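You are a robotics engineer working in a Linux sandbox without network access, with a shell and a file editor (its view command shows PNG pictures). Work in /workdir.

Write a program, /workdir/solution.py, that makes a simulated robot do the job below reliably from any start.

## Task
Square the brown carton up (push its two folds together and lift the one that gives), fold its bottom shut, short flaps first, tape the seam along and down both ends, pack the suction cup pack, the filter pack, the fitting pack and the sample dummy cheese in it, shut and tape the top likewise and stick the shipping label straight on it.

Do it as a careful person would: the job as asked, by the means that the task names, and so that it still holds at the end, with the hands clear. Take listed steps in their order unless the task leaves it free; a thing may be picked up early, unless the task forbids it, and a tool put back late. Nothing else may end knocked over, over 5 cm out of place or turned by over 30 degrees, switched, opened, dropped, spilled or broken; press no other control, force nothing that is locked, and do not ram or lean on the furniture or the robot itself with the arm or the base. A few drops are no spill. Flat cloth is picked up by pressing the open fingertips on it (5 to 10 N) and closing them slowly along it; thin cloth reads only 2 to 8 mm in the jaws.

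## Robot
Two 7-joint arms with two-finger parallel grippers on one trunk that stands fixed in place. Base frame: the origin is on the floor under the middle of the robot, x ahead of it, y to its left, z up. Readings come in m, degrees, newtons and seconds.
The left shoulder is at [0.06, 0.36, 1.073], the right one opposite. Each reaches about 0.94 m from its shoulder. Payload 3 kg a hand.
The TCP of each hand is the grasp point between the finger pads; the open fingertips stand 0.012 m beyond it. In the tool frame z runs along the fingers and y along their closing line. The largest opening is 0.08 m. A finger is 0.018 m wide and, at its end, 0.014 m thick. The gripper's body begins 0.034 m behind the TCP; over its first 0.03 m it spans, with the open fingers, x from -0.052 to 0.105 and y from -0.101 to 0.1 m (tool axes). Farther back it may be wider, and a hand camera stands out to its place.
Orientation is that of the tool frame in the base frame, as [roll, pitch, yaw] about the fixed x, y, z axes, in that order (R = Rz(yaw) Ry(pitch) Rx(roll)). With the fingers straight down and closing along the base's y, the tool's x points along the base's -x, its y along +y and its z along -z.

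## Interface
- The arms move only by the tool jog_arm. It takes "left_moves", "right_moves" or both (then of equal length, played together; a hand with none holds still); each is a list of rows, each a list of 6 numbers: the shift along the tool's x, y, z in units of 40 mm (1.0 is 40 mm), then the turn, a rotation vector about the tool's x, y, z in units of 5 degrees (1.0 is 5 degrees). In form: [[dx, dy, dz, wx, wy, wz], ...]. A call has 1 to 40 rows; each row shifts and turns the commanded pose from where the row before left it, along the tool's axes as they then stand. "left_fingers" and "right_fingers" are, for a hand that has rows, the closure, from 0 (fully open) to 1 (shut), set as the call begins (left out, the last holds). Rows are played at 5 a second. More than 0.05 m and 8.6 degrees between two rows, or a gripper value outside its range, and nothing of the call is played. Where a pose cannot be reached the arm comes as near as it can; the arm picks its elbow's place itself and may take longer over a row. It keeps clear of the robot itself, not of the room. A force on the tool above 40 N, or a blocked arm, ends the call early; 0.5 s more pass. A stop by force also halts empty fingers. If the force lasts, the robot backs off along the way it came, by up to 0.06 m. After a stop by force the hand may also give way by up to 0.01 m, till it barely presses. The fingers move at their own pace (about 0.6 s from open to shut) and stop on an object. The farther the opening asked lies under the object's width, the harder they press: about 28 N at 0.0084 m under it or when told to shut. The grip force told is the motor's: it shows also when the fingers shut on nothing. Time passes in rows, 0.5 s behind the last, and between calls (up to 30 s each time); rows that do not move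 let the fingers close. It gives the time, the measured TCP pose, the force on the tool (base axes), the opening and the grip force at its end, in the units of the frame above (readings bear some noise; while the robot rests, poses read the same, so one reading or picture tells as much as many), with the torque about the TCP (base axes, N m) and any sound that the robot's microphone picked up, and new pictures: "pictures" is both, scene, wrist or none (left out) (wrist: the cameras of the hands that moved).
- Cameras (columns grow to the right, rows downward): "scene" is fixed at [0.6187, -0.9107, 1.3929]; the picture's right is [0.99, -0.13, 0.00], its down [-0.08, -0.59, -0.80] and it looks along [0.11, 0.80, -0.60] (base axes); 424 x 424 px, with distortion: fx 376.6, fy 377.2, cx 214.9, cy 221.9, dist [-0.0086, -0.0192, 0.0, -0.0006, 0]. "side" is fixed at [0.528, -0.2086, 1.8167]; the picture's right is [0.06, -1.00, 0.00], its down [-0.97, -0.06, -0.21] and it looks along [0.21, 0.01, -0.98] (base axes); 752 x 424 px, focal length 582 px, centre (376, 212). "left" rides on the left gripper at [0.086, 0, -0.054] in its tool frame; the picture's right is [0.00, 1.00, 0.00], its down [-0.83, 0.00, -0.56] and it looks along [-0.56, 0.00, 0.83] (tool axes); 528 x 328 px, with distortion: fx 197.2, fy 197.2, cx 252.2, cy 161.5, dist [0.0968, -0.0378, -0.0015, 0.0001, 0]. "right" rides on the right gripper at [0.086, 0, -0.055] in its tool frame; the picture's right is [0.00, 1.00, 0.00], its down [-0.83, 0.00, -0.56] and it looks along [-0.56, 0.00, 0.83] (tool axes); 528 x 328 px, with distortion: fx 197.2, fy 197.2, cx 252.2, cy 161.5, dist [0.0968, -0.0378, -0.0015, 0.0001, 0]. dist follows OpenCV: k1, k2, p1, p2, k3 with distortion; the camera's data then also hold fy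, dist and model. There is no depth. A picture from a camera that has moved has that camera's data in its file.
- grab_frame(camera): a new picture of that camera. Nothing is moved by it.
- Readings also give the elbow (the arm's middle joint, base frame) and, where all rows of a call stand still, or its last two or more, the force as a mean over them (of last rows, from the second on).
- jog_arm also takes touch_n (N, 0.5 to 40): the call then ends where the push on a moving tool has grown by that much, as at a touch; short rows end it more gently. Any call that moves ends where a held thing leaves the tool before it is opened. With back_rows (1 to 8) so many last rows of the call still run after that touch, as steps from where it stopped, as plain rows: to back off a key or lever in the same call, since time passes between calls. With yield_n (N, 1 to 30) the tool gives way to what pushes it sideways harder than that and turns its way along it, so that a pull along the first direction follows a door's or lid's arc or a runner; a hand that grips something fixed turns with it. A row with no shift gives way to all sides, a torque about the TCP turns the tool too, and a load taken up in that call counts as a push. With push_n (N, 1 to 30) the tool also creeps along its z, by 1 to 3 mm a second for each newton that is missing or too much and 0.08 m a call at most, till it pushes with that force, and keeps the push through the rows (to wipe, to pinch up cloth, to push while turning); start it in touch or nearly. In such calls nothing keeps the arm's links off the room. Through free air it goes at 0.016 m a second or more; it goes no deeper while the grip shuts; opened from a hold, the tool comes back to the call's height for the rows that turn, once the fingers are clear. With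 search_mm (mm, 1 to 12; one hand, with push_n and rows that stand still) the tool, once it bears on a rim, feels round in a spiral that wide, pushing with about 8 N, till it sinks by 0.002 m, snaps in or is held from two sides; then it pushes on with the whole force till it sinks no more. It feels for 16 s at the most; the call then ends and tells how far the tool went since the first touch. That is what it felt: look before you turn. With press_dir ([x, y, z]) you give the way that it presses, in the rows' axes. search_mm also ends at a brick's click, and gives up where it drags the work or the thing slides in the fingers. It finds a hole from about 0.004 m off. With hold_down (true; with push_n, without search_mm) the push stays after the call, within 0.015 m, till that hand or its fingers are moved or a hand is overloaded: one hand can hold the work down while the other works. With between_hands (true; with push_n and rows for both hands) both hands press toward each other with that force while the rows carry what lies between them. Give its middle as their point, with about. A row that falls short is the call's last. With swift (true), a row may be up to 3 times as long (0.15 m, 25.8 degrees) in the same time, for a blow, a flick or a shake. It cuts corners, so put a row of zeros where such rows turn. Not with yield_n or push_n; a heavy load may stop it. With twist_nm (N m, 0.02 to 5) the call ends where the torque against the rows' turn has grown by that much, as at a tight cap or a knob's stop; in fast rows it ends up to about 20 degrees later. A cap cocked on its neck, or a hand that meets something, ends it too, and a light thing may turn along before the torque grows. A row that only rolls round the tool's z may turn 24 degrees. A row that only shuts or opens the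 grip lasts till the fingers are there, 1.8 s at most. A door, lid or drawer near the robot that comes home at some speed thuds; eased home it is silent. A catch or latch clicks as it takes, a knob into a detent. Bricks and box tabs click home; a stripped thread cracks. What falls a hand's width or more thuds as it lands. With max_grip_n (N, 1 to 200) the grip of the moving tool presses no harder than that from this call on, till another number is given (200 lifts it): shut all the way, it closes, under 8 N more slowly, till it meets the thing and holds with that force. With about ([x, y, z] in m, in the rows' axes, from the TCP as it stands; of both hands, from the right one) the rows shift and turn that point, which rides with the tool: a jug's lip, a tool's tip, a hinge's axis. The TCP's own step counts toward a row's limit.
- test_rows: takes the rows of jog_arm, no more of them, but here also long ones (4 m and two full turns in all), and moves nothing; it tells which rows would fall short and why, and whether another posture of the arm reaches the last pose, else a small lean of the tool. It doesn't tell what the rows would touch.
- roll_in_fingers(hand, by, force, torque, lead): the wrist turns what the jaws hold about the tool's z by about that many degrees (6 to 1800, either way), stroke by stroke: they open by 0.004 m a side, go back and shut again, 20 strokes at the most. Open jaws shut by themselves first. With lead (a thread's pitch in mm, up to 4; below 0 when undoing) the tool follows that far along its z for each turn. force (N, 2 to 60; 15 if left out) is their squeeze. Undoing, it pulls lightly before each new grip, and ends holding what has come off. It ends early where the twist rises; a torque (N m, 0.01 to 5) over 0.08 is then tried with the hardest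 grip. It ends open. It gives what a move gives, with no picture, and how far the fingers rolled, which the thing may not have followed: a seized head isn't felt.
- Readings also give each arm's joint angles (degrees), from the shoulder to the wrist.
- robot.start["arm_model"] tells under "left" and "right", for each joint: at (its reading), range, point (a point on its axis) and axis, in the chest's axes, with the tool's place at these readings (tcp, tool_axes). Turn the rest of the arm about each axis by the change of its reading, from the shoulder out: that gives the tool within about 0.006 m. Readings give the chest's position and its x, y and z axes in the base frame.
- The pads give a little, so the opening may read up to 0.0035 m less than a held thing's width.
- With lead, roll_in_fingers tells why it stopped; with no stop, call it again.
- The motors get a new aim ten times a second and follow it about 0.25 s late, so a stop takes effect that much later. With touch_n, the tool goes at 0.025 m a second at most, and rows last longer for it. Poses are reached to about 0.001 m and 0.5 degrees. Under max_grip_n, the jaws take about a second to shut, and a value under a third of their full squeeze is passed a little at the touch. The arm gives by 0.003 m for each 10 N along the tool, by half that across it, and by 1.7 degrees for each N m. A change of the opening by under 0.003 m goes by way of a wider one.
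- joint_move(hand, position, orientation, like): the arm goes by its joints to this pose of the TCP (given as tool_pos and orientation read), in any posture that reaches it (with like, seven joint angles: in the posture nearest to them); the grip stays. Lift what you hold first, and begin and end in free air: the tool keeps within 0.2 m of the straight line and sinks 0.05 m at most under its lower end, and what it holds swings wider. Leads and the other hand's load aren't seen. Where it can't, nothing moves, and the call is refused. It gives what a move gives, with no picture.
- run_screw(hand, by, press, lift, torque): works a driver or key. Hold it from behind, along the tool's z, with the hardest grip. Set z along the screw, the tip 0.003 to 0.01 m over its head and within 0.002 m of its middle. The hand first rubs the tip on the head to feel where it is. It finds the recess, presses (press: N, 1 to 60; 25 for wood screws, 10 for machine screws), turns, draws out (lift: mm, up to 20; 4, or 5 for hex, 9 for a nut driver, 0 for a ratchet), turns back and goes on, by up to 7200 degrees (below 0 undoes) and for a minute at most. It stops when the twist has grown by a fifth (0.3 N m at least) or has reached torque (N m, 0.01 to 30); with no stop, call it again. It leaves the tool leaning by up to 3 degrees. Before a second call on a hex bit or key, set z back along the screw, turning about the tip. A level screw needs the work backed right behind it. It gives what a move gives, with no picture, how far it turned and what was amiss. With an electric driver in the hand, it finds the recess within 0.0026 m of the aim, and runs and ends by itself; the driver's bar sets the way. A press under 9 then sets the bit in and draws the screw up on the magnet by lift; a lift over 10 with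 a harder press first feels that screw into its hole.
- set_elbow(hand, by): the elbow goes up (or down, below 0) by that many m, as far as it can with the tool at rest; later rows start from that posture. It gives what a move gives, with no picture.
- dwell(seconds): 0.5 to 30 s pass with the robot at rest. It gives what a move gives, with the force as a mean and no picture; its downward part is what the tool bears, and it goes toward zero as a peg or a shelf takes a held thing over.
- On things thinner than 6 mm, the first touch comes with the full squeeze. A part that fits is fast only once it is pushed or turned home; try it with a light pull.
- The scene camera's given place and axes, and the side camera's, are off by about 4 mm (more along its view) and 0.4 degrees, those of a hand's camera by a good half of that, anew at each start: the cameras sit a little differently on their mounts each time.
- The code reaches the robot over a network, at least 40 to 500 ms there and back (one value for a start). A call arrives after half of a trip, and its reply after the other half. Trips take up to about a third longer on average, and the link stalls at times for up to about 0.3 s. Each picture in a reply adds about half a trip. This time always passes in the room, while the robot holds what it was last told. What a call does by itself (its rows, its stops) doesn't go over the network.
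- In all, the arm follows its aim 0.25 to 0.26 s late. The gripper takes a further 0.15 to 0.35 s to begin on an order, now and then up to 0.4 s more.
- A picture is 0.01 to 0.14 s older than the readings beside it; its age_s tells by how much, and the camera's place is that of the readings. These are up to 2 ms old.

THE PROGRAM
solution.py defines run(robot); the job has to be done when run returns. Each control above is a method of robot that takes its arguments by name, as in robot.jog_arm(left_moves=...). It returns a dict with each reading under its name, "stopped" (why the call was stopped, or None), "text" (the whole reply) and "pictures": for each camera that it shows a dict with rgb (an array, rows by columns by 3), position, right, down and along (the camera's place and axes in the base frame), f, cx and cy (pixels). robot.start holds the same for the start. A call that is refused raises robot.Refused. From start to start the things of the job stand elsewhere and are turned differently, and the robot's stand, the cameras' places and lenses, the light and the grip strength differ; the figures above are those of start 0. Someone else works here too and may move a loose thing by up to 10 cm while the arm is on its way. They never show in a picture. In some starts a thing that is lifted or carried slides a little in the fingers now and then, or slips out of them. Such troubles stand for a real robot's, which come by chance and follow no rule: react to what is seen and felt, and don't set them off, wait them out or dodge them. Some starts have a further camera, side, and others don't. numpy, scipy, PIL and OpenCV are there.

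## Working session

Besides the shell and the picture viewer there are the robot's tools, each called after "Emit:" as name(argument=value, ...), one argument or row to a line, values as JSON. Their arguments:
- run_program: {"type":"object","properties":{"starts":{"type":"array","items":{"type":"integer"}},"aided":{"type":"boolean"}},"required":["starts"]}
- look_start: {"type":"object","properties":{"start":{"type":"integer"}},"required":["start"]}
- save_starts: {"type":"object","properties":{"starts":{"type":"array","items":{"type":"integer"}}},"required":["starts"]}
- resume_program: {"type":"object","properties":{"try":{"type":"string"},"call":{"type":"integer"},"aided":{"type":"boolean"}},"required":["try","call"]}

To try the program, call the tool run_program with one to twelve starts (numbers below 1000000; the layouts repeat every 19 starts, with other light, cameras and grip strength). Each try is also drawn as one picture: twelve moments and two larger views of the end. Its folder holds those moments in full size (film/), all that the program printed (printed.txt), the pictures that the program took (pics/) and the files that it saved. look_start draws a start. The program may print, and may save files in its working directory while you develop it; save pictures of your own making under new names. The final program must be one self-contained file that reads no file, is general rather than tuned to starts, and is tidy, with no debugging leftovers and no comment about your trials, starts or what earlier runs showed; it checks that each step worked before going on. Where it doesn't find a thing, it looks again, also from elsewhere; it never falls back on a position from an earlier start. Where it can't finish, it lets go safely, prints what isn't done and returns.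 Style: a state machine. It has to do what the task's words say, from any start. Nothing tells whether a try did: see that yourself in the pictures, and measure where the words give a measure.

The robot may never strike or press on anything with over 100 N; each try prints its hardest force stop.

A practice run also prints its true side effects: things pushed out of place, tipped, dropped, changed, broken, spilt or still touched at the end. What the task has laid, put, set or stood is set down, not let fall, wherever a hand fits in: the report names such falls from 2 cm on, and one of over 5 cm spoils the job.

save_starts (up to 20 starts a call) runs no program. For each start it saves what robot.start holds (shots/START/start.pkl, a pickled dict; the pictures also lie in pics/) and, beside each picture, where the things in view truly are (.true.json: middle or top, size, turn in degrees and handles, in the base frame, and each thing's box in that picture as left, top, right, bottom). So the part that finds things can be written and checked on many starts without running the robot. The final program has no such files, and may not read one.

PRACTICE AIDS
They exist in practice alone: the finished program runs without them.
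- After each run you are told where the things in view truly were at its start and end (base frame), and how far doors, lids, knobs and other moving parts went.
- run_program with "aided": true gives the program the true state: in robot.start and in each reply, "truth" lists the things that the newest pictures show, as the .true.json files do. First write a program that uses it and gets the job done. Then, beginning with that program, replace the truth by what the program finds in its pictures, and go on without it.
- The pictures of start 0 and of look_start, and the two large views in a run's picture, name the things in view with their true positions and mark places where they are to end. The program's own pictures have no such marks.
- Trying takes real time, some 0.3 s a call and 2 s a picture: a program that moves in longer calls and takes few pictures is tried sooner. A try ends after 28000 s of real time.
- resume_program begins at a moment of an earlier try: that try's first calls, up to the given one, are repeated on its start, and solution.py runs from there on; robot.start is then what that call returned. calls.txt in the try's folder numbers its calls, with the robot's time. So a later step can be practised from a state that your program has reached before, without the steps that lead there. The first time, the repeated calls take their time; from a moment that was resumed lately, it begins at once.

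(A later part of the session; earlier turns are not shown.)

```bash
cd /workdir; sed -n 1,450p src/p6_job.py
```

```text
# ---------------------------------------------------------------- poses at the carton and with the tape gun
# A standing carton is a Place at the height of its long flaps' hinges, heading along its seam.

def resting(hand, beside=-0.2):
    """Where an idle hand waits while the other one works at y = beside."""
    out = max(0.18 if hand == "left" else 0.6, SIDE[hand] * beside + 0.38)
    return pointing(np.array([0.66, SIDE[hand] * out, 1.07]), X, 105)


def on_flap(hinge, inward, fold, r, way, dip, face=1):
    """Fingertips on a flap's outer (1) or inner (-1) face, r from its hinge, when it is folded in by fold."""
    normal = face * (Z * sin(fold) - inward * cos(fold))
    pose = pointing(hinge + r * (inward * sin(fold) + Z * cos(fold)), way, dip)
    return pose.shifted(normal * (0.002 + 0.009 * abs(normal @ pose.R[:, 0])))


def on_long_flap(box, hand, a, fold, r, dip, face=1):
    inward = -SIDE[hand] * box.across
    return on_flap(box.at(a, SIDE[hand] * 0.076), inward, fold, r, inward, dip, face)


def long_flap_way(box, hand):
    """The poses in which a hand folds its long flap in from outside."""
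    stages = [(-66, 0.056, 48), (-40, 0.056, 44), (-20, 0.056, 40), (0, 0.056, 38), (20, 0.053, 38),
              (40, 0.052, 38), (60, 0.05, 38), (75, 0.05, 38), (90, 0.05, 38)]
    return [on_long_flap(box, hand, 0.02 if hand == "left" else 0.04, *stage) for stage in stages]


def on_short_flap(box, hand, fold, r, dip):
    """The left hand works on the near short flap and the right one on the far one."""
    inward = SIDE[hand] * box.along
    return on_flap(box.at(-SIDE[hand] * 0.103, 0, -0.004), inward, fold, r, box.along, dip)


def on_wall(box, hand, half, dip, roll=0.0):
    """Open fingertips on the middle of a long wall, the carton being rolled about the line between the hands."""
    middle, inward = box.at(0, 0, -0.047), -SIDE[hand] * box.across
    pose = pointing(middle - inward * (half + 0.009 * abs(sin(dip))), inward, dip)
    return pose.turned(rot(box.across, roll), middle)


def on_handle(middle, to_head, side, tilt):
    """The hand on the gun's handle, coming from that side of the gun and tilted toward its head."""
    return Pose(middle + 0.026 * to_head, frame(to_head * sin(tilt) - side * cos(tilt), -to_head))


def on_gun(roller, way, lean, tilt, length):
    """The hand that holds the gun's roller at this place, the gun leaning ahead in the way it is drawn."""
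    to_head, to_roll = -Z * cos(lean) - way * sin(lean), Z * sin(lean) - way * cos(lean)
    return on_handle(roller - length * to_head + 0.033 * to_roll, to_head, np.cross(to_head, to_roll), tilt)


# ---------------------------------------------------------------- the job

class Job:
    """The state machine. Each state does one step, checks it and returns the next state."""

    TABLE_GUESS = 0.74
    WIDTH = 0.153
    GUN_WEIGHT = 4.0
    LABEL_ASIDE = -0.03
    RIM = {False: 0.172, True: 0.098}
    # For each item: the end of the carton that it goes to, and how high its top then stands over the floor.
    BERTHS = ((1, 0.036), (-1, 0.04), (-1, 0.068), (1, 0.072))
    # After a setback in a state: the state to go on with, how often, and the hands that let go for it.
    RETRIES = {"survey": ("survey", 1, HANDS), "clear_room": ("clear_room", 6, HANDS),
               "lay_straight": ("lay_straight", 3, HANDS), "square_up": ("lay_straight", 3, HANDS),
               "true_up": ("true_up", 3, HANDS), "spread_flaps": ("see_again", 3, HANDS),
               "fold_short_flaps": ("see_again", 3, HANDS), "fold_left_flap": ("see_again", 3, HANDS),
               "fold_right_flap": ("fold_right_flap", 3, ["right"]), "hold_flaps": ("hold_flaps", 3, ["left"]),
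               "take_gun": ("take_gun", 5, ["right"]), "aim_gun": ("return_gun", 3, []),
               "tape_far_half": ("shift_hold", 2, []), "shift_hold": ("tape_near_half", 2, []),
               "tape_near_half": ("cut_tape", 2, []),
               "cut_tape": ("cut_tape", 4, []), "return_gun": ("return_gun", 4, []),
               "check_tape": ("hold_flaps", 2, HANDS), "turn_over": ("see_again", 2, HANDS),
               "pack": ("pack", 8, HANDS), "check_packed": ("pack", 4, HANDS), "take_label": ("take_label", 3, HANDS)}

    def __init__(self, robot):
        self.robot, self.arms = robot, Arms(robot)
        self.table, self.mount, self.wood = self.TABLE_GUESS, {}, {}
        self.cruise = 1.08
        self.site = self.spot = self.sheet_spot = self.lying = None
        self.box, self.skew, self.flaps, self.upright = None, 0.0, "up", False
        self.gun_home, self.gun_tilt, self.gun_length, self.roller_height = None, 0.0, 0.0, 0.0
        self.load = self.labeller = None
        self.tries, self.setbacks = Counter(), Counter()
        self.undone = ["square the carton up", "shut and tape its bottom", *("pack the " + i.name for i in ITEMS),
                       "shut and tape its top", "stick the label on"]

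    def run(self):
        state = self.survey
        while state:
            self.tries[state.__name__] += 1
            try:
                state = state()
            except (Setback, self.robot.Refused) as setback:
                print(f"{state.__name__}: {setback}")
                state = self.recover(state.__name__)
        print("Not done: " + "; ".join(self.undone) if self.undone else "The job is done.")

    def done(self, step):
        self.undone = [other for other in self.undone if other != step]

    # ------------------------------------------------------------ after a setback

    def recover(self, name):
        """Frees the hands and gives the state to go on with, or None to give up."""
        self.setbacks[name] += 1
        following, limit, hands = self.RETRIES.get(name, (None, 0, HANDS))
        go_on = self.setbacks[name] <= limit
        for hand in reversed(hands if go_on else HANDS):
            for step in (self.put_back, self.open_and_rise, self.stand_by):
                try:
                    self.arms.true_up(hand)
                    step(hand)
                except (Setback, self.robot.Refused) as setback:
                    print(f"while letting go: {setback}")
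        return getattr(self, following) if go_on else None

    def holds(self, hand):
        return bool(self.load) and self.load.hand == hand and self.arms.width(hand) > 0.6 * self.load.width

    def put_back(self, hand):
        """Sets down what the hand still holds: where it came from or, if it is the carton, straight below."""
        arms, pose = self.arms, self.arms.aim[hand]
        if self.holds(hand) and self.load.pose is None:
            arms.go(hand, pose.up(-0.05), touch_n=2.5, step=0.004)
        elif self.holds(hand):
            if norm((pose.p - self.load.pose.p)[:2]) > 0.02:
                arms.go(hand, arms.within_reach(hand, pose.up(0.1)))
                self.travel(**{hand: self.load.pose.up(0.04)})
            self.set_down(self.load)
        if self.load and self.load.hand == hand:
            self.load = None

    def open_and_rise(self, hand):
        arms, pose = self.arms, self.arms.aim[hand]
        arms.grip(hand, max(1 - (arms.width(hand) + 0.02) / OPENING, 0))
        if pose.p[2] < self.cruise:
            arms.go(hand, arms.within_reach(hand, pose.shifted(0.015 * Z - 0.04 * pose.R[:, 2])), step=0.015)

    def see_again(self):
        """Looks for the carton anew and takes the work on its flaps up where it broke off."""
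        self.see_box()
        return {"up": self.spread_flaps, "taped": self.turn_over}.get(self.flaps, self.fold_short_flaps)

    # ------------------------------------------------------------ moving about and looking

    def travel(self, lf=None, rf=None, **goals):
        """Takes hands up, across above everything on the table and down to these poses."""
        arms, ways = self.arms, {}
        for hand, goal in goals.items():
            over = [pose.at_height(max(pose.p[2], self.cruise)) for pose in (arms.aim[hand], goal)]
            ways[hand] = [arms.within_reach(hand, pose) for pose in over] + [goal]
        arms.move(**ways, lf=lf, rf=rf, step=0.046, turn=8.1)
        arms.true_up(*goals)

    def stand_by(self, *hands, beside=-0.2):
        """Takes idle hands aside, well clear of work at y = beside, and out of a wound posture."""
        arms, goals = self.arms, {}
        for hand in hands:
            here, rest = arms.aim[hand].p, resting(hand, beside)
            if here[2] < rest.p[2] - 0.01 or SIDE[hand] * (rest.p[1] - here[1]) > 0.02:
                goals[hand] = rest
        stuck = False
        try:
            if goals:
                self.travel(**goals)
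        except Setback:
            stuck = True
            if any(arms.pose(hand).p[2] < self.cruise - 0.02 for hand in goals):
                raise
        for hand in hands:
            if arms.wound(hand) or stuck and hand in goals:
                arms.swing_to(hand, resting(hand, beside))

    def reach_in(self, force=6, **goals):
        """The last bit of an approach, which nothing may stop."""
        if self.arms.move(**goals, touch_n=force, step=0.005):
            raise Setback("a hand met something on its way in")

    def look(self, hand):
        """A picture from a hand's camera. The first one, with the fingers open, also calibrates it."""
        picture, tool = self.robot.grab_frame(camera=hand)["pictures"][hand], self.arms.pose(hand)
        if hand not in self.mount:
            self.mount[hand] = Shot(picture, tool).find_mount(Shot(self.robot.start["pictures"][hand], tool))
            self.wood[hand] = Shot(picture, tool).wood(self.table)
        return Shot(picture, tool, self.mount[hand]).balance(self.wood[hand])

    def look_from(self, hand, x, y, z=1.07, way=X):
        pose = self.arms.within_reach(hand, pointing(np.array([x, y, z]), way, 105))
        self.travel(**{hand: pose, hand[0] + "f": 0})
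        return self.look(hand)

    def search(self, name, find, views, shots=()):
        """What find sees in these pictures, or else from one of these views (hand, x, y)."""
        found = find(shots) if shots else None
        for hand, x, y in views:
            if found is None:
                self.stand_by(OTHER[hand], beside=y)
                found = find([self.look_from(hand, x, y)])
        if found is None:
            raise Setback(f"the {name} is not to be seen")
        return found

    def on_table(self, x, y):
        return np.array([x, y, self.table])

    def see_item(self, item, shots=()):
        return self.search(item.name, lambda s: item.pattern.find(s, self.on_table(0.72, 0.05), (0.22, 0.33)),
                           [("left", 0.66, 0.16), ("left", 0.74, 0.05), ("right", 0.7, -0.1), ("left", 0.6, 0.28),
                            ("right", 0.66, -0.35)], shots)

    def see_sheet(self, shots=()):
        return self.search("flat carton", lambda s: FLAT_CARTON.find(s, self.on_table(0.72, -0.3), (0.16, 0.2)),
                           [("right", 0.66, -0.28), ("right", 0.72, -0.36), ("right", 0.6, -0.2)], shots)

    def see_gun(self):
        """The right hand looks for the tape gun, first where it lay last. The left hand may be holding flaps."""
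        views = [(*self.site.gun.at(0.05)[:2], self.table + 0.24), (0.66, -0.6), (0.72, -0.52), (0.68, -0.72)]
        for view in views:
            gun = find_gun([self.look_from("right", *view)], self.on_table(0.78, -0.58), (0.22, 0.28))
            if gun:
                return gun
        raise Setback("the tape gun is not to be seen")

    def see_label(self, shots=()):
        return self.search("label", lambda s: LABEL.find(s, self.on_table(0.88, 0.05), (0.13, 0.25)),
                           [("left", 0.74, 0.1), ("right", 0.74, -0.1), ("left", 0.74, 0.22)], shots)

    def locate_box(self, shot):
        """Takes the standing carton's place from this picture, looking farther afield if it isn't plain nearby."""
        for reach, least in ((0.03 if self.flaps == "up" else 0.018, 0.46), (0.11, 0.4)):
            box, skew = find_box(shot, self.box, self.skew, self.flaps, reach)
            if box.score > least:
                self.box, self.skew = box, skew
                return True
        return False

    def see_box(self, way=X):
        """Looks down at the standing carton and gives the picture."""
        self.stand_by("left", beside=self.box.p[1])
        for aside, above in ((0.0, 0.17), (-0.05, 0.22)):
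            shot = self.look_from("right", *self.box.at(0, aside, above), way)
            if self.locate_box(shot):
                return shot
        raise Setback("the carton is not to be seen")

    # ------------------------------------------------------------ making room

    def survey(self):
        arms = self.arms
        arms.move(**{hand: arms.aim[hand].at_height(self.cruise) for hand in HANDS}, lf=0, rf=0)
        for hand in reversed(HANDS):
            arms.swing_to(hand, resting(hand))
        right, left = self.look("right"), self.look("left")
        middle = self.look_from("right", 0.66, -0.25)
        self.feel_table(self.see_sheet([middle]))
        items = {item: self.see_item(item, [left, middle]) for item in ITEMS}
        gun = self.search("tape gun", lambda shots: find_gun(shots, self.on_table(0.78, -0.6), (0.2, 0.24)),
                          [("right", 0.72, -0.52), ("right", 0.68, -0.72)], [right])
        self.site = Site(arms, self.table, [left, middle, right], items, self.see_sheet([middle]), gun,
                         self.see_label([left, middle]))
        self.spot, self.sheet_spot = self.site.work_spot(), self.site.squaring_spot()
        self.cruise = self.table + 0.2
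        return self.clear_room

    def feel_table(self, sheet):
        """Finds the table's height by touching the flat carton."""
        pose = pointing(sheet.at(0, 0, 0.013), sheet.across, 90)
        self.travel(right=self.arms.within_reach("right", pose.up(0.03)))
        if not self.arms.go("right", self.arms.aim["right"].up(-0.06), touch_n=3, step=0.005):
            raise Setback("the table is not to be felt")
        self.table = self.arms.pose("right").tip[2] - 0.013
        self.arms.go("right", self.arms.aim["right"].up(0.1))

    def clear_room(self):
        """Moves one item that is in the way of the carton, or that the carton would shut in."""
        site = self.site
        sweep = [block(place, (-0.19, 0.19), (-0.134, 0.134), 2) for place in site.slide_route(self.sheet_spot)[1:]]
        zone = site.work_zone(self.spot, self.sheet_spot) + sweep
        in_way = [item for item, place in site.items.items()
                  if min(solid.gap(footprint(place, *item.spans)).min() for solid in zone) < -0.004]
        shut_in = [item for item in ITEMS
                   if item not in in_way and self.tries[item.name] < 2 and site.shut_in(item, self.spot)]
        plans = (lambda item: site.carry(item, self.spot, zone + site.sheet(), site.sheet(), False),
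                 lambda item: site.slide(item, site.sheet(), site.sheet(), item in in_way))
        for plan in plans if self.tries["clear_room"] < 16 else ():
            for item in in_way + shut_in:
                move = plan(item)
                if move:
                    self.shift_item(item, *move)
                    return self.clear_room
        if in_way:
            raise Setback(f"the {in_way[0].name} can't be moved out of the way")
        return self.lay_straight

    def hover(self, item, grip):
        """Looks at an item from just above a grip. Gives the grip put right, or None if the item has moved."""
        hand, old = grip.hand, self.site.items[item]
        self.stand_by(OTHER[hand], beside=grip.pose.p[1])
        self.travel(**{hand: grip.pose.up(0.09), hand[0] + "f": 0})
        new = self.site.items[item] = item.pattern.find([self.look(hand)], old.p, (0.13, 0.13)) or self.see_item(item)
        if norm(new.p - old.p) > 0.012 or abs(wrap(new.yaw - old.yaw, 180)) > 10:
            return None
        return grip.moved(old, new)

    def pick(self, grip):
        arms, hand = self.arms, grip.hand
        self.travel_down(hand, grip.pose, grip.closure)
        self.reach_in(**{hand: grip.pose})
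        self.load = grip
        arms.grip(hand, 1)
        self.check_grip()
        arms.go(hand, grip.pose.up(0.06), step=0.015)
        self.check_grip()

    def travel_down(self, hand, pose, closure):
        self.arms.go(hand, [self.arms.within_reach(hand, pose.up(0.09)), pose.up(0.032)], closure, step=0.015)

    def check_grip(self):
        hand, _, width = self.load
        if not -0.006 < self.arms.width(hand) - width < 0.004:
            raise Setback(f"the {hand} hand's jaws read {self.arms.width(hand):.3f} m instead of {width:.3f} m")

    def set_down(self, grip):
        """Lowers the load till the table bears it, and lets go."""
        self.arms.go(grip.hand, grip.pose.up(-0.008), touch_n=3, step=0.004)
        self.arms.grip(grip.hand, grip.closure)
        self.load = None

    def shift_item(self, item, grip, goal):
        """Carries or slides an item to a new place and looks where it has come to lie."""
        arms, hand = self.arms, grip.hand
        end = grip.moved(self.site.items[item], goal)
        self.stand_by(OTHER[hand], beside=end.pose.p[1])
        grip = self.hover(item, grip)
        if grip is None:
            return
        if grip.width:
            self.pick(grip)
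            self.travel(**{hand: end.pose.up(0.016)})
            self.load = end
            self.check_grip()
            self.set_down(end)
        else:
            self.travel_down(hand, grip.pose.up(-0.02), grip.closure)
            if not arms.go(hand, grip.pose.up(-0.008), touch_n=2, step=0.004):
                raise Setback(f"the {item.name} is not to be felt")
            arms.press(hand, 5)
            arms.press(hand, 5, to=arms.aim[hand].shifted(goal.p - self.site.items[item].p), step=0.006)
        self.tries[item.name] += 1
        self.site.items[item] = goal
        arms.go(hand, arms.within_reach(hand, arms.aim[hand].up(0.09)), step=0.02)
        arms.grip(hand, 0)
        self.site.items[item] = item.pattern.find([self.look(hand)], goal.p, (0.13, 0.13)) or self.see_item(item)

    # ------------------------------------------------------------ squaring the carton up

    def lay_straight(self):
        """Slides the flat carton under the fingertips to where both hands get at its folds."""
        arms, site, goal = self.arms, self.site, self.sheet_spot
        self.stand_by("left")
        sheet = site.carton = self.see_sheet([self.look_from("right", *site.carton.p[:2], self.table + 0.23)])
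        if norm(sheet.p - goal.p) < 0.014 and abs(sheet.yaw - goal.yaw) < 3:
            return self.square_up
        if self.tries["lay_straight"] > 8:
            raise Setback("the flat carton doesn't come to lie straight")
        pose = pointing(sheet.at(0, 0, 0.013), sheet.across, 90)
        self.travel(right=pose.up(0.012))
        if not arms.go("right", pose.up(-0.008), touch_n=3, step=0.004):
            raise Setback("the flat carton is not to be felt")
        arms.press("right", 10)
        pose = arms.aim["right"]
        way = [pose.turned(rot(Z, 1.1 * (place.yaw - sheet.yaw)), sheet.p).shifted(place.p - sheet.p)
               for place in site.slide_route(goal)]
        arms.press("right", 10, to=way, step=0.01, turn=2.5)
        arms.go("right", arms.aim["right"].up(0.05))
        site.carton = goal
        return self.lay_straight

    def square_up(self):
        """Pushes the two folds together and lifts the right one, till the carton lies open on its front wall."""
        arms, sheet = self.arms, self.site.carton
        u = sheet.along

        def axes(lean):
            return pointing(sheet.p, u, 90 - lean).R

        left, right = Pose(sheet.at(-0.196, 0, 0.015), axes(0)), Pose(sheet.at(0.202, 0, 0.017), axes(-20))
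        self.travel(left=left.up(0.025), right=right.up(0.025), lf=0.4, rf=0.4)
        self.reach_in(left=left, right=right)
        arms.press("right", 9, rows=14, toward=-u)
        left, right = arms.pose("left"), arms.pose("right")
        if abs((right.p - left.p) @ u - 0.3805) > 0.008:
            raise Setback("the fingers are not at the carton's folds")
        fold = at_height(left.p + 0.0095 * u, self.table + 0.005)
        offsets = left.R.T @ (left.p - fold), right.R.T @ (right.p - fold - 0.36 * u)

        def both(shear, lift, left_lean, right_lean, shift):
            """The carton opened by shear, standing on its lowest fold with its front wall raised by lift."""
            low = fold + (0.21 + shift) * u
            ends = low + 0.21 * (Z * sin(lift) - u * cos(lift)), low + 0.15 * (u * cos(shear - lift) + Z * sin(shear - lift))
            squeeze = 0.0015 * unit(ends[1] - ends[0])
            return [Pose(end + side * squeeze + axes(lean) @ offset, axes(lean))
                    for end, side, lean, offset in zip(ends, (1, -1), (left_lean, -right_lean), offsets)]

        opening = [(10, 0, 0, 20), (20, 0, 0, 16), (30, 0, 0, 12), (40, 2, 3, 10), (50, 10, 10, 10), (60, 18, 16, 12),
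                   (75, 28, 22, 15), (90, 35, 28, 18), (105, 38, 34, 18), (118, 40, 40, 18)]
        easing = [(105, 38, 36, 15), (95, 30, 32, 12), (86, 21, 29, 12), (78, 13, 27, 12), (72, 7, 25, 12)]
        steps = [both(*row, 0.001 * max(row[0] - 40, 0)) for row in opening] + [both(*row, 0.078) for row in easing]
        for part in (steps[:5], steps[5:]):
            arms.move(*zip(*part), step=0.008, turn=3)
            if part[0] is steps[0] and (arms.force("right") - arms.force("left")) @ u < 3:
                raise Setback("the carton has slipped from between the hands")
        left, right = steps[-1]
        arms.move(left=left.shifted(-0.012 * u), right=right.shifted(0.025 * u), step=0.004)
        self.cruise = self.table + 0.25
        self.lying = Place(at_height(fold + 0.183 * u, self.table), sheet.yaw)
        return self.stand_up

    def stand_up(self):
        """Takes the opened carton by its upper bottom flap and stands it on its top flaps."""
        arms, lying = self.arms, self.lying
        u, v = lying.along, lying.across
        grip = Pose(lying.at(0.002, -0.107, 0.138), rot(Z, -22) @ frame(v, -u))
        self.travel(right=resting("right"), left=grip.shifted(-0.05 * v), lf=0.3)
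        self.reach_in(left=grip)
        self.load = Grip("left", None, 0.003)
        arms.grip("left", 1)
        self.check_card("left")
        end = self.spot.at(-0.034, 0.068)
        way = [grip.up(0.015)]
        for f in np.linspace(0.1, 1, 10):
            tip, turn = 90 * min(f / 0.7, 1), max(f - 0.3, 0) / 0.7
            middle = grip.p + f * (end - grip.p)
            height = self.table + 0.231 * sin(tip) + 0.137 * cos(tip) + 0.015
            way.append(Pose(at_height(middle, height), rot(Z, -turn * lying.yaw) @ rot(-u, tip) @ grip.R))
        arms.go("left", way, step=0.015, turn=4)
        self.check_card("left")
        arms.go("left", way[-1].up(-0.022), touch_n=2.5, step=0.003)
        arms.grip("left", 0.5)
        self.load = None
        arms.go("left", arms.aim["left"].shifted(-0.05 * arms.aim["left"].R[:, 2]))
        self.cruise = self.table + 0.31
        self.box, self.skew = Place(self.spot.at(0.015, 0, self.RIM[False]), 0.0), -27.0
        return self.true_up
```

```bash
cd /workdir; sed -n 451,868p src/p6_job.py
```

```text
    def check_card(self, hand):
        if not 0.0015 < self.arms.width(hand) < 0.0065:
            raise Setback(f"the {hand} hand doesn't hold a flap")

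    def true_up(self):
        """Pinches both long flaps and shears the standing carton till it stays square, at its spot."""
        arms, spot = self.arms, self.spot
        self.see_box()
        box, shear = self.box, self.skew
        if abs(shear) < 3.5 and norm((box.p - spot.p)[:2]) < 0.012 and abs(box.yaw) < 4:
            self.done("square the carton up")
            return self.spread_flaps
        if self.tries["true_up"] > 7:
            raise Setback("the carton doesn't stay square")

        def pinches(place, skew, lift=0.0):
            half = self.WIDTH / 2 * heading(place.yaw + 90 + skew)
            left = pointing(place.at(-0.076, 0, 0.05 + lift) + half, place.along, 66)
            return left, pointing(place.at(0.08, 0, 0.05 + lift) - half, -place.along, 92)

        def sheared(skew, lift=0.005):
            return pinches(Place(at_height(spot.p, box.p[2]) - self.WIDTH / 2 * max(sin(skew), 0) * X, 0.0), skew, lift)

        left, right = pinches(box, shear)
        self.travel(left=arms.within_reach("left", left.up(0.045)), right=right.up(0.045), lf=0.55, rf=0.55)
        self.reach_in(left=left, right=right, force=3)
        arms.move(left=[left] * 4, right=[right] * 4, lf=1, rf=1)
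        for hand in HANDS:
            self.check_card(hand)
        beyond = 44 if shear < -9 else np.clip(-3 * shear, -12, 16) if abs(shear) > 3 else 0
        arms.move(*zip(pinches(box, shear, 0.005), *map(sheared, np.linspace(shear, beyond, 9))), step=0.01, turn=3)
        arms.wait(12)
        arms.move(*zip(*map(sheared, np.linspace(beyond, 1, 7)), sheared(1, -0.001)), step=0.01, turn=3)
        arms.move(*([pose] * 4 for pose in sheared(1, -0.001)), lf=0.65, rf=0.65)
        arms.move(*(arms.within_reach(hand, pose) for hand, pose in zip(HANDS, sheared(1, 0.05))), step=0.015)
        self.box, self.skew = Place(at_height(spot.p, box.p[2]), 0.0), 0.0
        return self.true_up

    # ------------------------------------------------------------ shutting the flaps

    def spread_flaps(self):
        """Bends both long flaps outward, out of the way of the hands."""
        arms, box = self.arms, self.box
        stages = ((20, 60), (-10, 62), (-40, 66), (-65, 72), (-90, 80), (-112, 85))
        left, right = ([on_long_flap(box, hand, -0.015, fold, 0.058, dip, -1) for fold, dip in stages] for hand in HANDS)
        self.travel(left=arms.within_reach("left", left[0].up(0.035)), right=right[0].up(0.035), lf=0.4, rf=0.4)
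        self.reach_in(left=left[0], right=right[0], force=4)
        arms.move(left, right, step=0.01)
        if min(arms.force(hand)[2] for hand in HANDS) < 2:
            raise Setback("a long flap was missed")
        self.flaps = "spread"
        arms.move(left=arms.within_reach("left", left[-1].up(0.08)), right=right[-1].up(0.08), step=0.02)
        return self.pack if self.upright else self.fold_short_flaps

    def fold_short_flaps(self):
        """Folds both short flaps in, as far beyond level as there is room for, so that they stay down."""
        arms, box = self.arms, self.box
        stages = [(-15, 0.05, 20), (10, 0.05, 20), (35, 0.045, 20), (60, 0.04, 22), (85, 0.036, 28)]
        stages += [(103, 0.035, 35)] if self.upright else [(105, 0.033, 36), (118, 0.032, 42)]
        left = [on_short_flap(box, "left", *stage) for stage in stages]
        right = [on_short_flap(box, "right", fold, r, 90) for fold, r, _ in stages]
        before = left[0].shifted(-0.025 * box.along)
        aside = before.shifted(0.22 * box.across)
        self.travel(left=resting("left"), right=right[0].at_height(self.cruise), lf=0.3, rf=0.3)
        self.stand_by("left")
        arms.go("left", [aside.at_height(max(aside.p[2], self.table + 0.2)), aside, before])
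        arms.go("right", right[0].up(0.035))
        arms.true_up(*HANDS)
        self.reach_in(left=left[0], right=right[0], force=4)
        self.flaps = "folding"
        arms.move(left, right, step=0.007, turn=4)
        arms.wait(8 if self.upright else 2)
        if min(arms.force(hand)[2] for hand in HANDS) < 1.5:
            raise Setback("a short flap was missed")
        arms.move(left=[*left[-2:2:-1], left[0]], right=[*right[-2:2:-1], right[0].up(0.03)], step=0.012)
        arms.move(left=[before, aside], right=right[0].at_height(self.cruise))
        return self.fold_left_flap

    def fold_left_flap(self):
        """The right hand holds both short flaps down while the left hand folds its long flap over them."""
        arms, box = self.arms, self.box
        way = long_flap_way(box, "left")
        holder = pointing(box.at(0, -0.045, -0.009), box.across, 90)
        self.travel(left=way[0].shifted(0.035 * box.across), right=holder.up(0.065), lf=0.7, rf=0)
        self.reach_in(right=holder, force=18)
        if arms.force("right")[2] < 1.5:
            raise Setback("the short flaps are not under the fingers")
        self.fold_down("left", way)
        arms.go("right", holder.up(0.08))
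        return self.fold_right_flap

    def fold_right_flap(self):
        arms, box = self.arms, self.box
        way, left = long_flap_way(box, "right"), long_flap_way(box, "left")
        beside = way[0].shifted(-0.035 * box.across)
        arms.go("right", [beside.up(0.08), beside], 0)
        self.fold_down("right", way)
        arms.go("left", [*left[-3:3:-1], left[4].up(0.06)], step=0.018)
        return self.hold_flaps

    def fold_down(self, hand, way):
        self.arms.go(hand, way[:5], 0.7, step=0.012)
        if self.arms.go(hand, way[5:], touch_n=16, step=0.005) or self.arms.force(hand)[2] < 2:
            raise Setback(f"the {hand} flap doesn't fold down")

    def hold_flaps(self):
        """The left hand holds both long flaps down at the near end, which frees the right hand."""
        arms, box = self.arms, self.box
        straddle = pointing(box.at(-0.082, 0, 0.006), box.along, 60)
        arms.go("left", straddle.up(0.085), 0.3, step=0.025)
        arms.go("left", straddle.up(0.004), step=0.016)
        arms.press("left", 15, rows=12, hold_down=True)
        if abs(arms.pose("left").tip[2] - box.p[2] - 0.006) > 0.005:
            raise Setback("the long flaps don't go down level")
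        self.flaps = "shut"
        view = pointing(box.at(0.04, 0, 0.14), box.across, 105)
        arms.go("right", [arms.aim["right"].shifted(0.05 * Z - 0.03 * box.across), view], 0)
        if not self.locate_box(self.look("right")):
            raise Setback("the shut carton is not to be seen")
        return self.take_gun

    # ------------------------------------------------------------ taping

    def take_gun(self):
        arms = self.arms
        for _ in range(4):
            old, gun = self.site.gun, self.see_gun()
            self.site.gun = gun
            if norm(gun.p - old.p) < 0.02:
                break
        self.gun_home = self.gun_home or gun
        self.gun_tilt, self.gun_length = 41.0, 0.235
        grip = on_handle(gun.at(0, 0, 0.029), gun.along, Z, 22)
        self.travel_down("right", grip, 0.3)
        self.reach_in(right=grip)
        self.load = Grip("right", grip, 0.023)
        arms.grip("right", 1)
        self.check_grip()
        self.done("put the tape gun back")
        self.undone.append("put the tape gun back")
        arms.go("right", [grip.up(0.03)] + [grip.up(0.14)] * 5, step=0.012)
        arms.true_up("right")
        self.load = self.load._replace(pose=on_handle(self.gun_home.at(0, 0, 0.029), self.gun_home.along, Z, 28))
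        self.check_grip()
        return self.return_gun if self.flaps == "taped" else self.aim_gun

    def roller(self, a, h, lean):
        """The right hand's pose with the gun's roller over the seam, a from its middle and h above the rim."""
        return on_gun(self.box.at(a, 0, h), -self.box.along, lean, self.gun_tilt, self.gun_length)

    def roller_touch(self, a, h, lean, force):
        """Goes toward this place of the roller till it touches; tells how far short of it that was."""
        if not self.arms.go("right", self.roller(a, h, lean), touch_n=force, step=0.003):
            raise Setback("the tape gun's roller has missed the carton")
        return self.arms.pose("right").p - self.roller(a, h, lean).p

    def aim_gun(self):
        """Brings the roller in line with the seam, as the left hand's camera sees it, and against the far end."""
        arms, box, roller = self.arms, self.box, self.roller
        over = roller(0.06, 0.1, 12)
        lifted = arms.aim["right"].at_height(over.p[2] - 0.08)
        arms.go("right", [lifted, over.shifted(-0.12 * box.across), over, roller(0.135, 0.03, 12)], step=0.03, turn=6)
        for _ in range(4):
            aside = find_roller(self.look("left"), box.at(0.135, 0, 0.03), box.across)
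            if aside is None or abs(aside) < 0.0025:
                break
            self.gun_tilt += np.degrees(aside / 0.209)
            arms.go("right", [roller(0.135, 0.03, 12)] * 2, turn=3)
        self.check_grip()
        if aside is None or abs(aside) > 0.005:
            raise Setback("the tape gun's roller is not to be seen over the seam")
        arms.go("right", [roller(0.135, -0.05, 12)] * 2, step=0.015)
        arms.heard.clear()
        self.box = Place(box.at(self.roller_touch(0.102, -0.05, 12, 3) @ box.along - 0.0175), box.yaw)
        self.roller_height = 0.012
        return self.tape_far_half

    def roll(self, stations):
        """Rolls along the seam through these (place, lean), keeping the roller's push steady."""
        for a, lean in stations:
            self.arms.go("right", [self.roller(a, self.roller_height, lean)] * 4, step=0.008, turn=3)
            push = self.arms.force("right")[2] + self.GUN_WEIGHT
            self.roller_height += np.clip((push - 6.5) / 3500, -0.002, 0.002)

    def tape_runs(self):
        """Whether tape has been heard to unroll since it was last heard to snap."""
        return [sound for sound in self.arms.heard if sound in ("rip", "snap")][-1:] == ["rip"]

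    def tape_far_half(self):
        """Draws the tape up the far end, round the edge and along the seam as far as the left hand allows."""
        way = [(0.1165, -0.05)] * 3 + [(0.1165, -0.006), (0.1185, 0.004), (0.117, 0.014), (0.108, 0.018), (0.099, 0.018)]
        self.arms.go("right", [self.roller(a, h, 12) for a, h in way], step=0.005)
        self.gun_length += (self.roller_touch(0.099, 0.002, 12, 3)[2] - 0.0115) / cos(12)
        self.roll([(0.106, 12), (0.085, 12), (0.06, 12), (0.038, 12)])
        return self.shift_hold

    def shift_hold(self):
        """The left hand makes way for the gun and holds its flap from the side."""
        arms, box = self.arms, self.box
        beside = pointing(box.at(0, 0.058, 0.004), -box.across, 55)
        arms.true_up("left")
        lifted = arms.aim["left"].up(0.04)
        arms.go("left", [lifted, lifted.shifted(0.02 * Z + 0.12 * box.across - 0.03 * box.along),
                         beside.shifted(0.05 * (Z + box.across)), beside.up(0.008)])
        arms.press("left", 12, hold_down=True)
        return self.tape_near_half

    def tape_near_half(self):
        self.roll([(0.015, 18), (-0.015, 27), (-0.045, 37), (-0.07, 45), (-0.09, 52), (-0.103, 55)])
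        return self.cut_tape

    def cut_tape(self):
        """Takes the tape round the near edge and down the near end, and tips the gun till its blade cuts."""
        arms, box, roller = self.arms, self.box, self.roller
        arc = [roller(-0.109 - 0.017 * sin(k), self.roller_height - 0.01 + 0.017 * cos(k), 55) for k in (20, 55, 90)]
        if arms.go("right", arc + [roller(-0.127, -0.012, 55)], touch_n=12, step=0.005):
            self.roller_height += 0.004
            raise Setback("the tape gun has caught on the carton's edge")
        wall = -0.106 + self.roller_touch(-0.106, -0.012, 55, 2) @ box.along + 0.0018
        arms.go("right", [roller(wall, -0.012, 55)] * 2 + [roller(wall, -0.058, 55)], step=0.005)
        for lean in (48, 42, 39):
            if self.tape_runs():
                away = max(0.0265 * cos(lean) - 0.013 * sin(lean) - 0.012, 0)
                arms.go("right", [roller(wall - away, -0.058, lean)] * 2, step=0.006, turn=3, touch_n=12)
        arms.go("right", roller(wall - 0.028, -0.055, 43), step=0.01, turn=4)
        if self.tape_runs():
            arms.go("right", [roller(-0.145, 0.03, 50), roller(-0.112, 0.025, 55)], step=0.012)
            raise Setback("the tape was not heard to snap")
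        self.flaps = "taped"
        arms.true_up("left")
        lifted = arms.aim["left"].shifted(0.06 * Z + 0.03 * box.across)
        arms.move(left=[lifted, lifted.shifted(0.06 * Z + 0.12 * box.across)],
                  right=[roller(-0.155, 0.0, 36), roller(-0.14, 0.06, 26)], step=0.025, turn=6)
        return self.return_gun

    def return_gun(self):
        """Lays the tape gun down where it was found, and looks whether it lies there."""
        arms, home = self.arms, self.gun_home
        arms.true_up("right")
        if self.holds("right"):
            rest, way = self.load.pose, []
            if arms.aim["right"].p[1] > self.box.p[1] - 0.15:
                lifted = arms.within_reach("right", arms.aim["right"].at_height(self.roller(0, 0.07, 20).p[2]))
                way = [lifted, self.roller(0.0, 0.08, 12).shifted(-0.16 * Y)]
            arms.go("right", way + [rest.up(0.18), rest.up(0.07)], step=0.03, turn=6)
            arms.go("right", rest.up(-0.006), touch_n=10, step=0.005)
            if arms.pose("right").p[2] - rest.p[2] > 0.02:
                raise Setback("the tape gun doesn't come down on the table")
            arms.grip("right", 0.3)
            arms.go("right", arms.aim["right"].up(0.1), step=0.025)
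        self.load, self.site.gun = None, home
        gun = self.site.gun = self.see_gun()
        astray = norm(gun.at(0.1) - home.at(0.1)) > 0.035 or abs(gun.yaw - home.yaw) > 20
        if not astray:
            self.done("put the tape gun back")
        if self.flaps != "taped" or astray and self.tries["take_gun"] < 8:
            return self.take_gun
        return self.check_tape

    def check_tape(self):
        if tape_cover(self.see_box(), self.box) < 0.7:
            raise Setback("the seam doesn't show tape")
        self.done("shut and tape its top" if self.upright else "shut and tape its bottom")
        return self.take_label if self.upright else self.turn_over

    def turn_over(self):
        """Lifts the carton between both hands, turns it end over end and sets it on its taped bottom."""
        arms, box = self.arms, self.box

        def both(half, dip, roll=0.0, lift=0.0):
            return [on_wall(box, hand, half, dip, roll).up(lift) for hand in HANDS]

        left, right = both(0.097, 40)
        self.travel(left=left, right=right, lf=0, rf=0)
        if not arms.move(*both(0.07, 40), touch_n=5, step=0.004):
            raise Setback("the carton is not between the hands")
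        spans = [SIDE[hand] * (arms.pose(hand).p - pose.p) @ box.across for hand, pose in zip(HANDS, both(0, 40))]
        half = np.mean(spans) - 0.0025
        if abs(half - 0.0765) > 0.005:
            raise Setback("the hands are not on the carton's walls")
        drop = self.RIM[False] - self.RIM[True] - 0.004
        way = [both(half, 40)] * 2 + [both(half, 40 - 40 * f, 0, 0.1 * f) for f in np.linspace(0.1, 1, 10)]
        way += [both(half, 0, roll, 0.1) for roll in range(15, 181, 15)]
        way += [both(half, -32 * f, 180, 0.1 - (0.085 + drop) * f) for f in np.linspace(0.1, 1, 10)]
        arms.move(*zip(*way), step=0.02, turn=6)
        if (arms.force("left") - arms.force("right")) @ box.across < 2.5:
            raise Setback("the carton has slipped from between the hands")
        arms.move(*both(half, -32, 180, -drop - 0.012), touch_n=2, step=0.003)
        self.flaps, self.skew, self.upright = "up", 0.0, True
        arms.move(*([arms.aim[hand].shifted(SIDE[hand] * d * box.across) for d in (0.02, 0.04)] for hand in HANDS))
        self.cruise = self.table + 0.24
        self.box = Place(at_height(box.p, self.table + self.RIM[True]), box.yaw)
        self.stand_by(*HANDS)
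        return self.see_again

    # ------------------------------------------------------------ packing

    def berth(self, item):
        """Where an item is to stand in the carton, heading for the nearer end."""
        end, top = self.BERTHS[ITEMS.index(item)]
        floor = at_height(self.box.at(end * 0.037), self.table + 0.008)
        return Place(floor + (top - item.size[2]) * Z, self.box.yaw + 90 * (1 - end))

    def pack(self):
        """Brings the next item within the right hand's reach or, once it is, sets it into the carton."""
        arms, site, box = self.arms, self.site, self.box
        if not site.items:
            return self.fold_short_flaps
        if self.tries["pack"] > 30:
            raise Setback("packing makes no headway")
        item, solids = next(iter(site.items)), site.open_box(box)
        grip = site.packing_grip(item, box)
        if grip is None:
            move = site.carry(item, box, solids, solids, True) or site.slide(item, solids, solids)
            if move is None:
                site.items[item] = self.see_item(item)
                raise Setback(f"no hand can get at the {item.name}")
            self.shift_item(item, *move)
            return self.pack
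        grip = self.hover(item, grip)
        if grip is None:
            return self.pack
        self.pick(grip)
        berth = self.berth(item)
        pose = pointing(berth.at(0, 0, item.size[2] - item.depth), berth.along, 90)
        self.travel(right=pose.at_height(box.p[2] + 0.125))
        self.check_grip()
        arms.go("right", pose.at_height(box.p[2] + 0.085))
        stacked = berth.p[2] > self.table + 0.02
        arms.go("right", pose.up(-0.003), touch_n=16 if stacked else 24, step=0.005)
        if arms.pose("right").p[2] - pose.p[2] > (0.012 if stacked else 0.032):
            raise Setback(f"the {item.name} doesn't go down into the carton")
        arms.grip("right", 1 - (grip.width + 0.012) / OPENING)
        self.load = None
        arms.go("right", pose.at_height(box.p[2] + 0.1), step=0.025)
        return self.check_packed

    def check_packed(self):
        item = next(iter(self.site.items))
        berth = self.berth(item)
        shot = self.see_box(berth.along)
        if not item.pattern.find([shot], at_height(self.box.p, berth.p[2]), (0.085, 0.06)):
            raise Setback(f"the {item.name} is not to be seen in the carton")
        del self.site.items[item]
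        self.done("pack the " + item.name)
        return self.pack

    # ------------------------------------------------------------ the label

    def take_label(self):
        arms, site = self.arms, self.site
        hand, moved = site.label_plan(self.box)
        if norm(moved.p - self.box.p) > 0.01:
            self.push_aside(moved)
            return self.take_label
        old = site.label
        self.stand_by(OTHER[hand], beside=old.p[1])
        site.label = self.see_label([self.look_from(hand, old.p[0] - 0.06, old.p[1], self.table + 0.22)])
        if norm(site.label.p - old.p) > 0.02 and self.tries["take_label"] < 8:
            return self.take_label
        grip, way = site.label_grip(hand), site.label.along
        self.travel(**{hand: grip.shifted(-0.035 * way), hand[0] + "f": 0.5})
        self.reach_in(**{hand: grip}, force=4)
        arms.go(hand, [grip] * 6, 1)
        arms.go(hand, grip.shifted(0.07 * Z - 0.04 * way), step=0.006)
        self.labeller = hand
        return self.stick_label

    def push_aside(self, goal):
        self.stand_by("left", beside=goal.p[1])
        self.travel(right=on_wall(self.box, "right", 0.095, 45), rf=0)
        self.arms.go("right", on_wall(goal, "right", 0.075, 45), step=0.008)
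        self.arms.go("right", on_wall(goal, "right", 0.1, 45))
        self.box = goal
        self.see_box()

    def stick_label(self):
        """One hand lays the label along the seam; the other presses its far end on, then the rest."""
        arms, box, hand = self.arms, self.box, self.labeller
        presser = OTHER[hand]

        def dab(a, h):
            return pointing(box.at(a, self.LABEL_ASIDE, h), -box.along, 75)

        lay = Pose(box.at(-0.052, self.LABEL_ASIDE, 0.036), frame(box.along - Z, SIDE[hand] * box.across))
        self.stand_by(presser, beside=box.p[1])
        self.travel(**{hand: lay.up(0.03)})
        arms.go(hand, lay, step=0.008)
        self.look(hand)
        self.travel(**{presser: dab(0.075, 0.07), presser[0] + "f": 0})
        self.look(presser)
        arms.go(presser, dab(0.042, 0.025), 0.6, step=0.015)
        if not arms.go(presser, dab(0.042, -0.008), touch_n=6, step=0.004):
            raise Setback("the carton's top is not to be felt")
        arms.press(presser, 8, rows=5, hold_down=True)
        arms.grip(hand, 0.85)
        arms.go(hand, lay.shifted(-0.04 * box.along), step=0.005)
        arms.go(hand, lay.shifted(-0.05 * box.along + 0.03 * Z + 0.25 * SIDE[hand] * box.across))
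        self.stand_by(hand, beside=box.p[1])
        arms.true_up(presser)
        for a in (0.042, 0, -0.04):
            arms.go(presser, [arms.aim[presser].at_height(box.p[2] + 0.04), dab(a, 0.014)], step=0.015)
            arms.go(presser, dab(a, -0.008), touch_n=8, step=0.003)
        arms.go(presser, arms.aim[presser].up(0.03), step=0.01)
        return self.check_label

    def check_label(self):
        shot = self.see_box()
        self.stand_by(*HANDS, beside=self.box.p[1])
        label = STUCK_LABEL.find([shot], self.box.p, (0.08, 0.06))
        if not label or abs(label.yaw - self.box.yaw) > 6:
            raise Setback("the label is not to be seen straight on the carton")
        self.done("stick the label on")
        return None


def run(robot):
    Job(robot).run()
```

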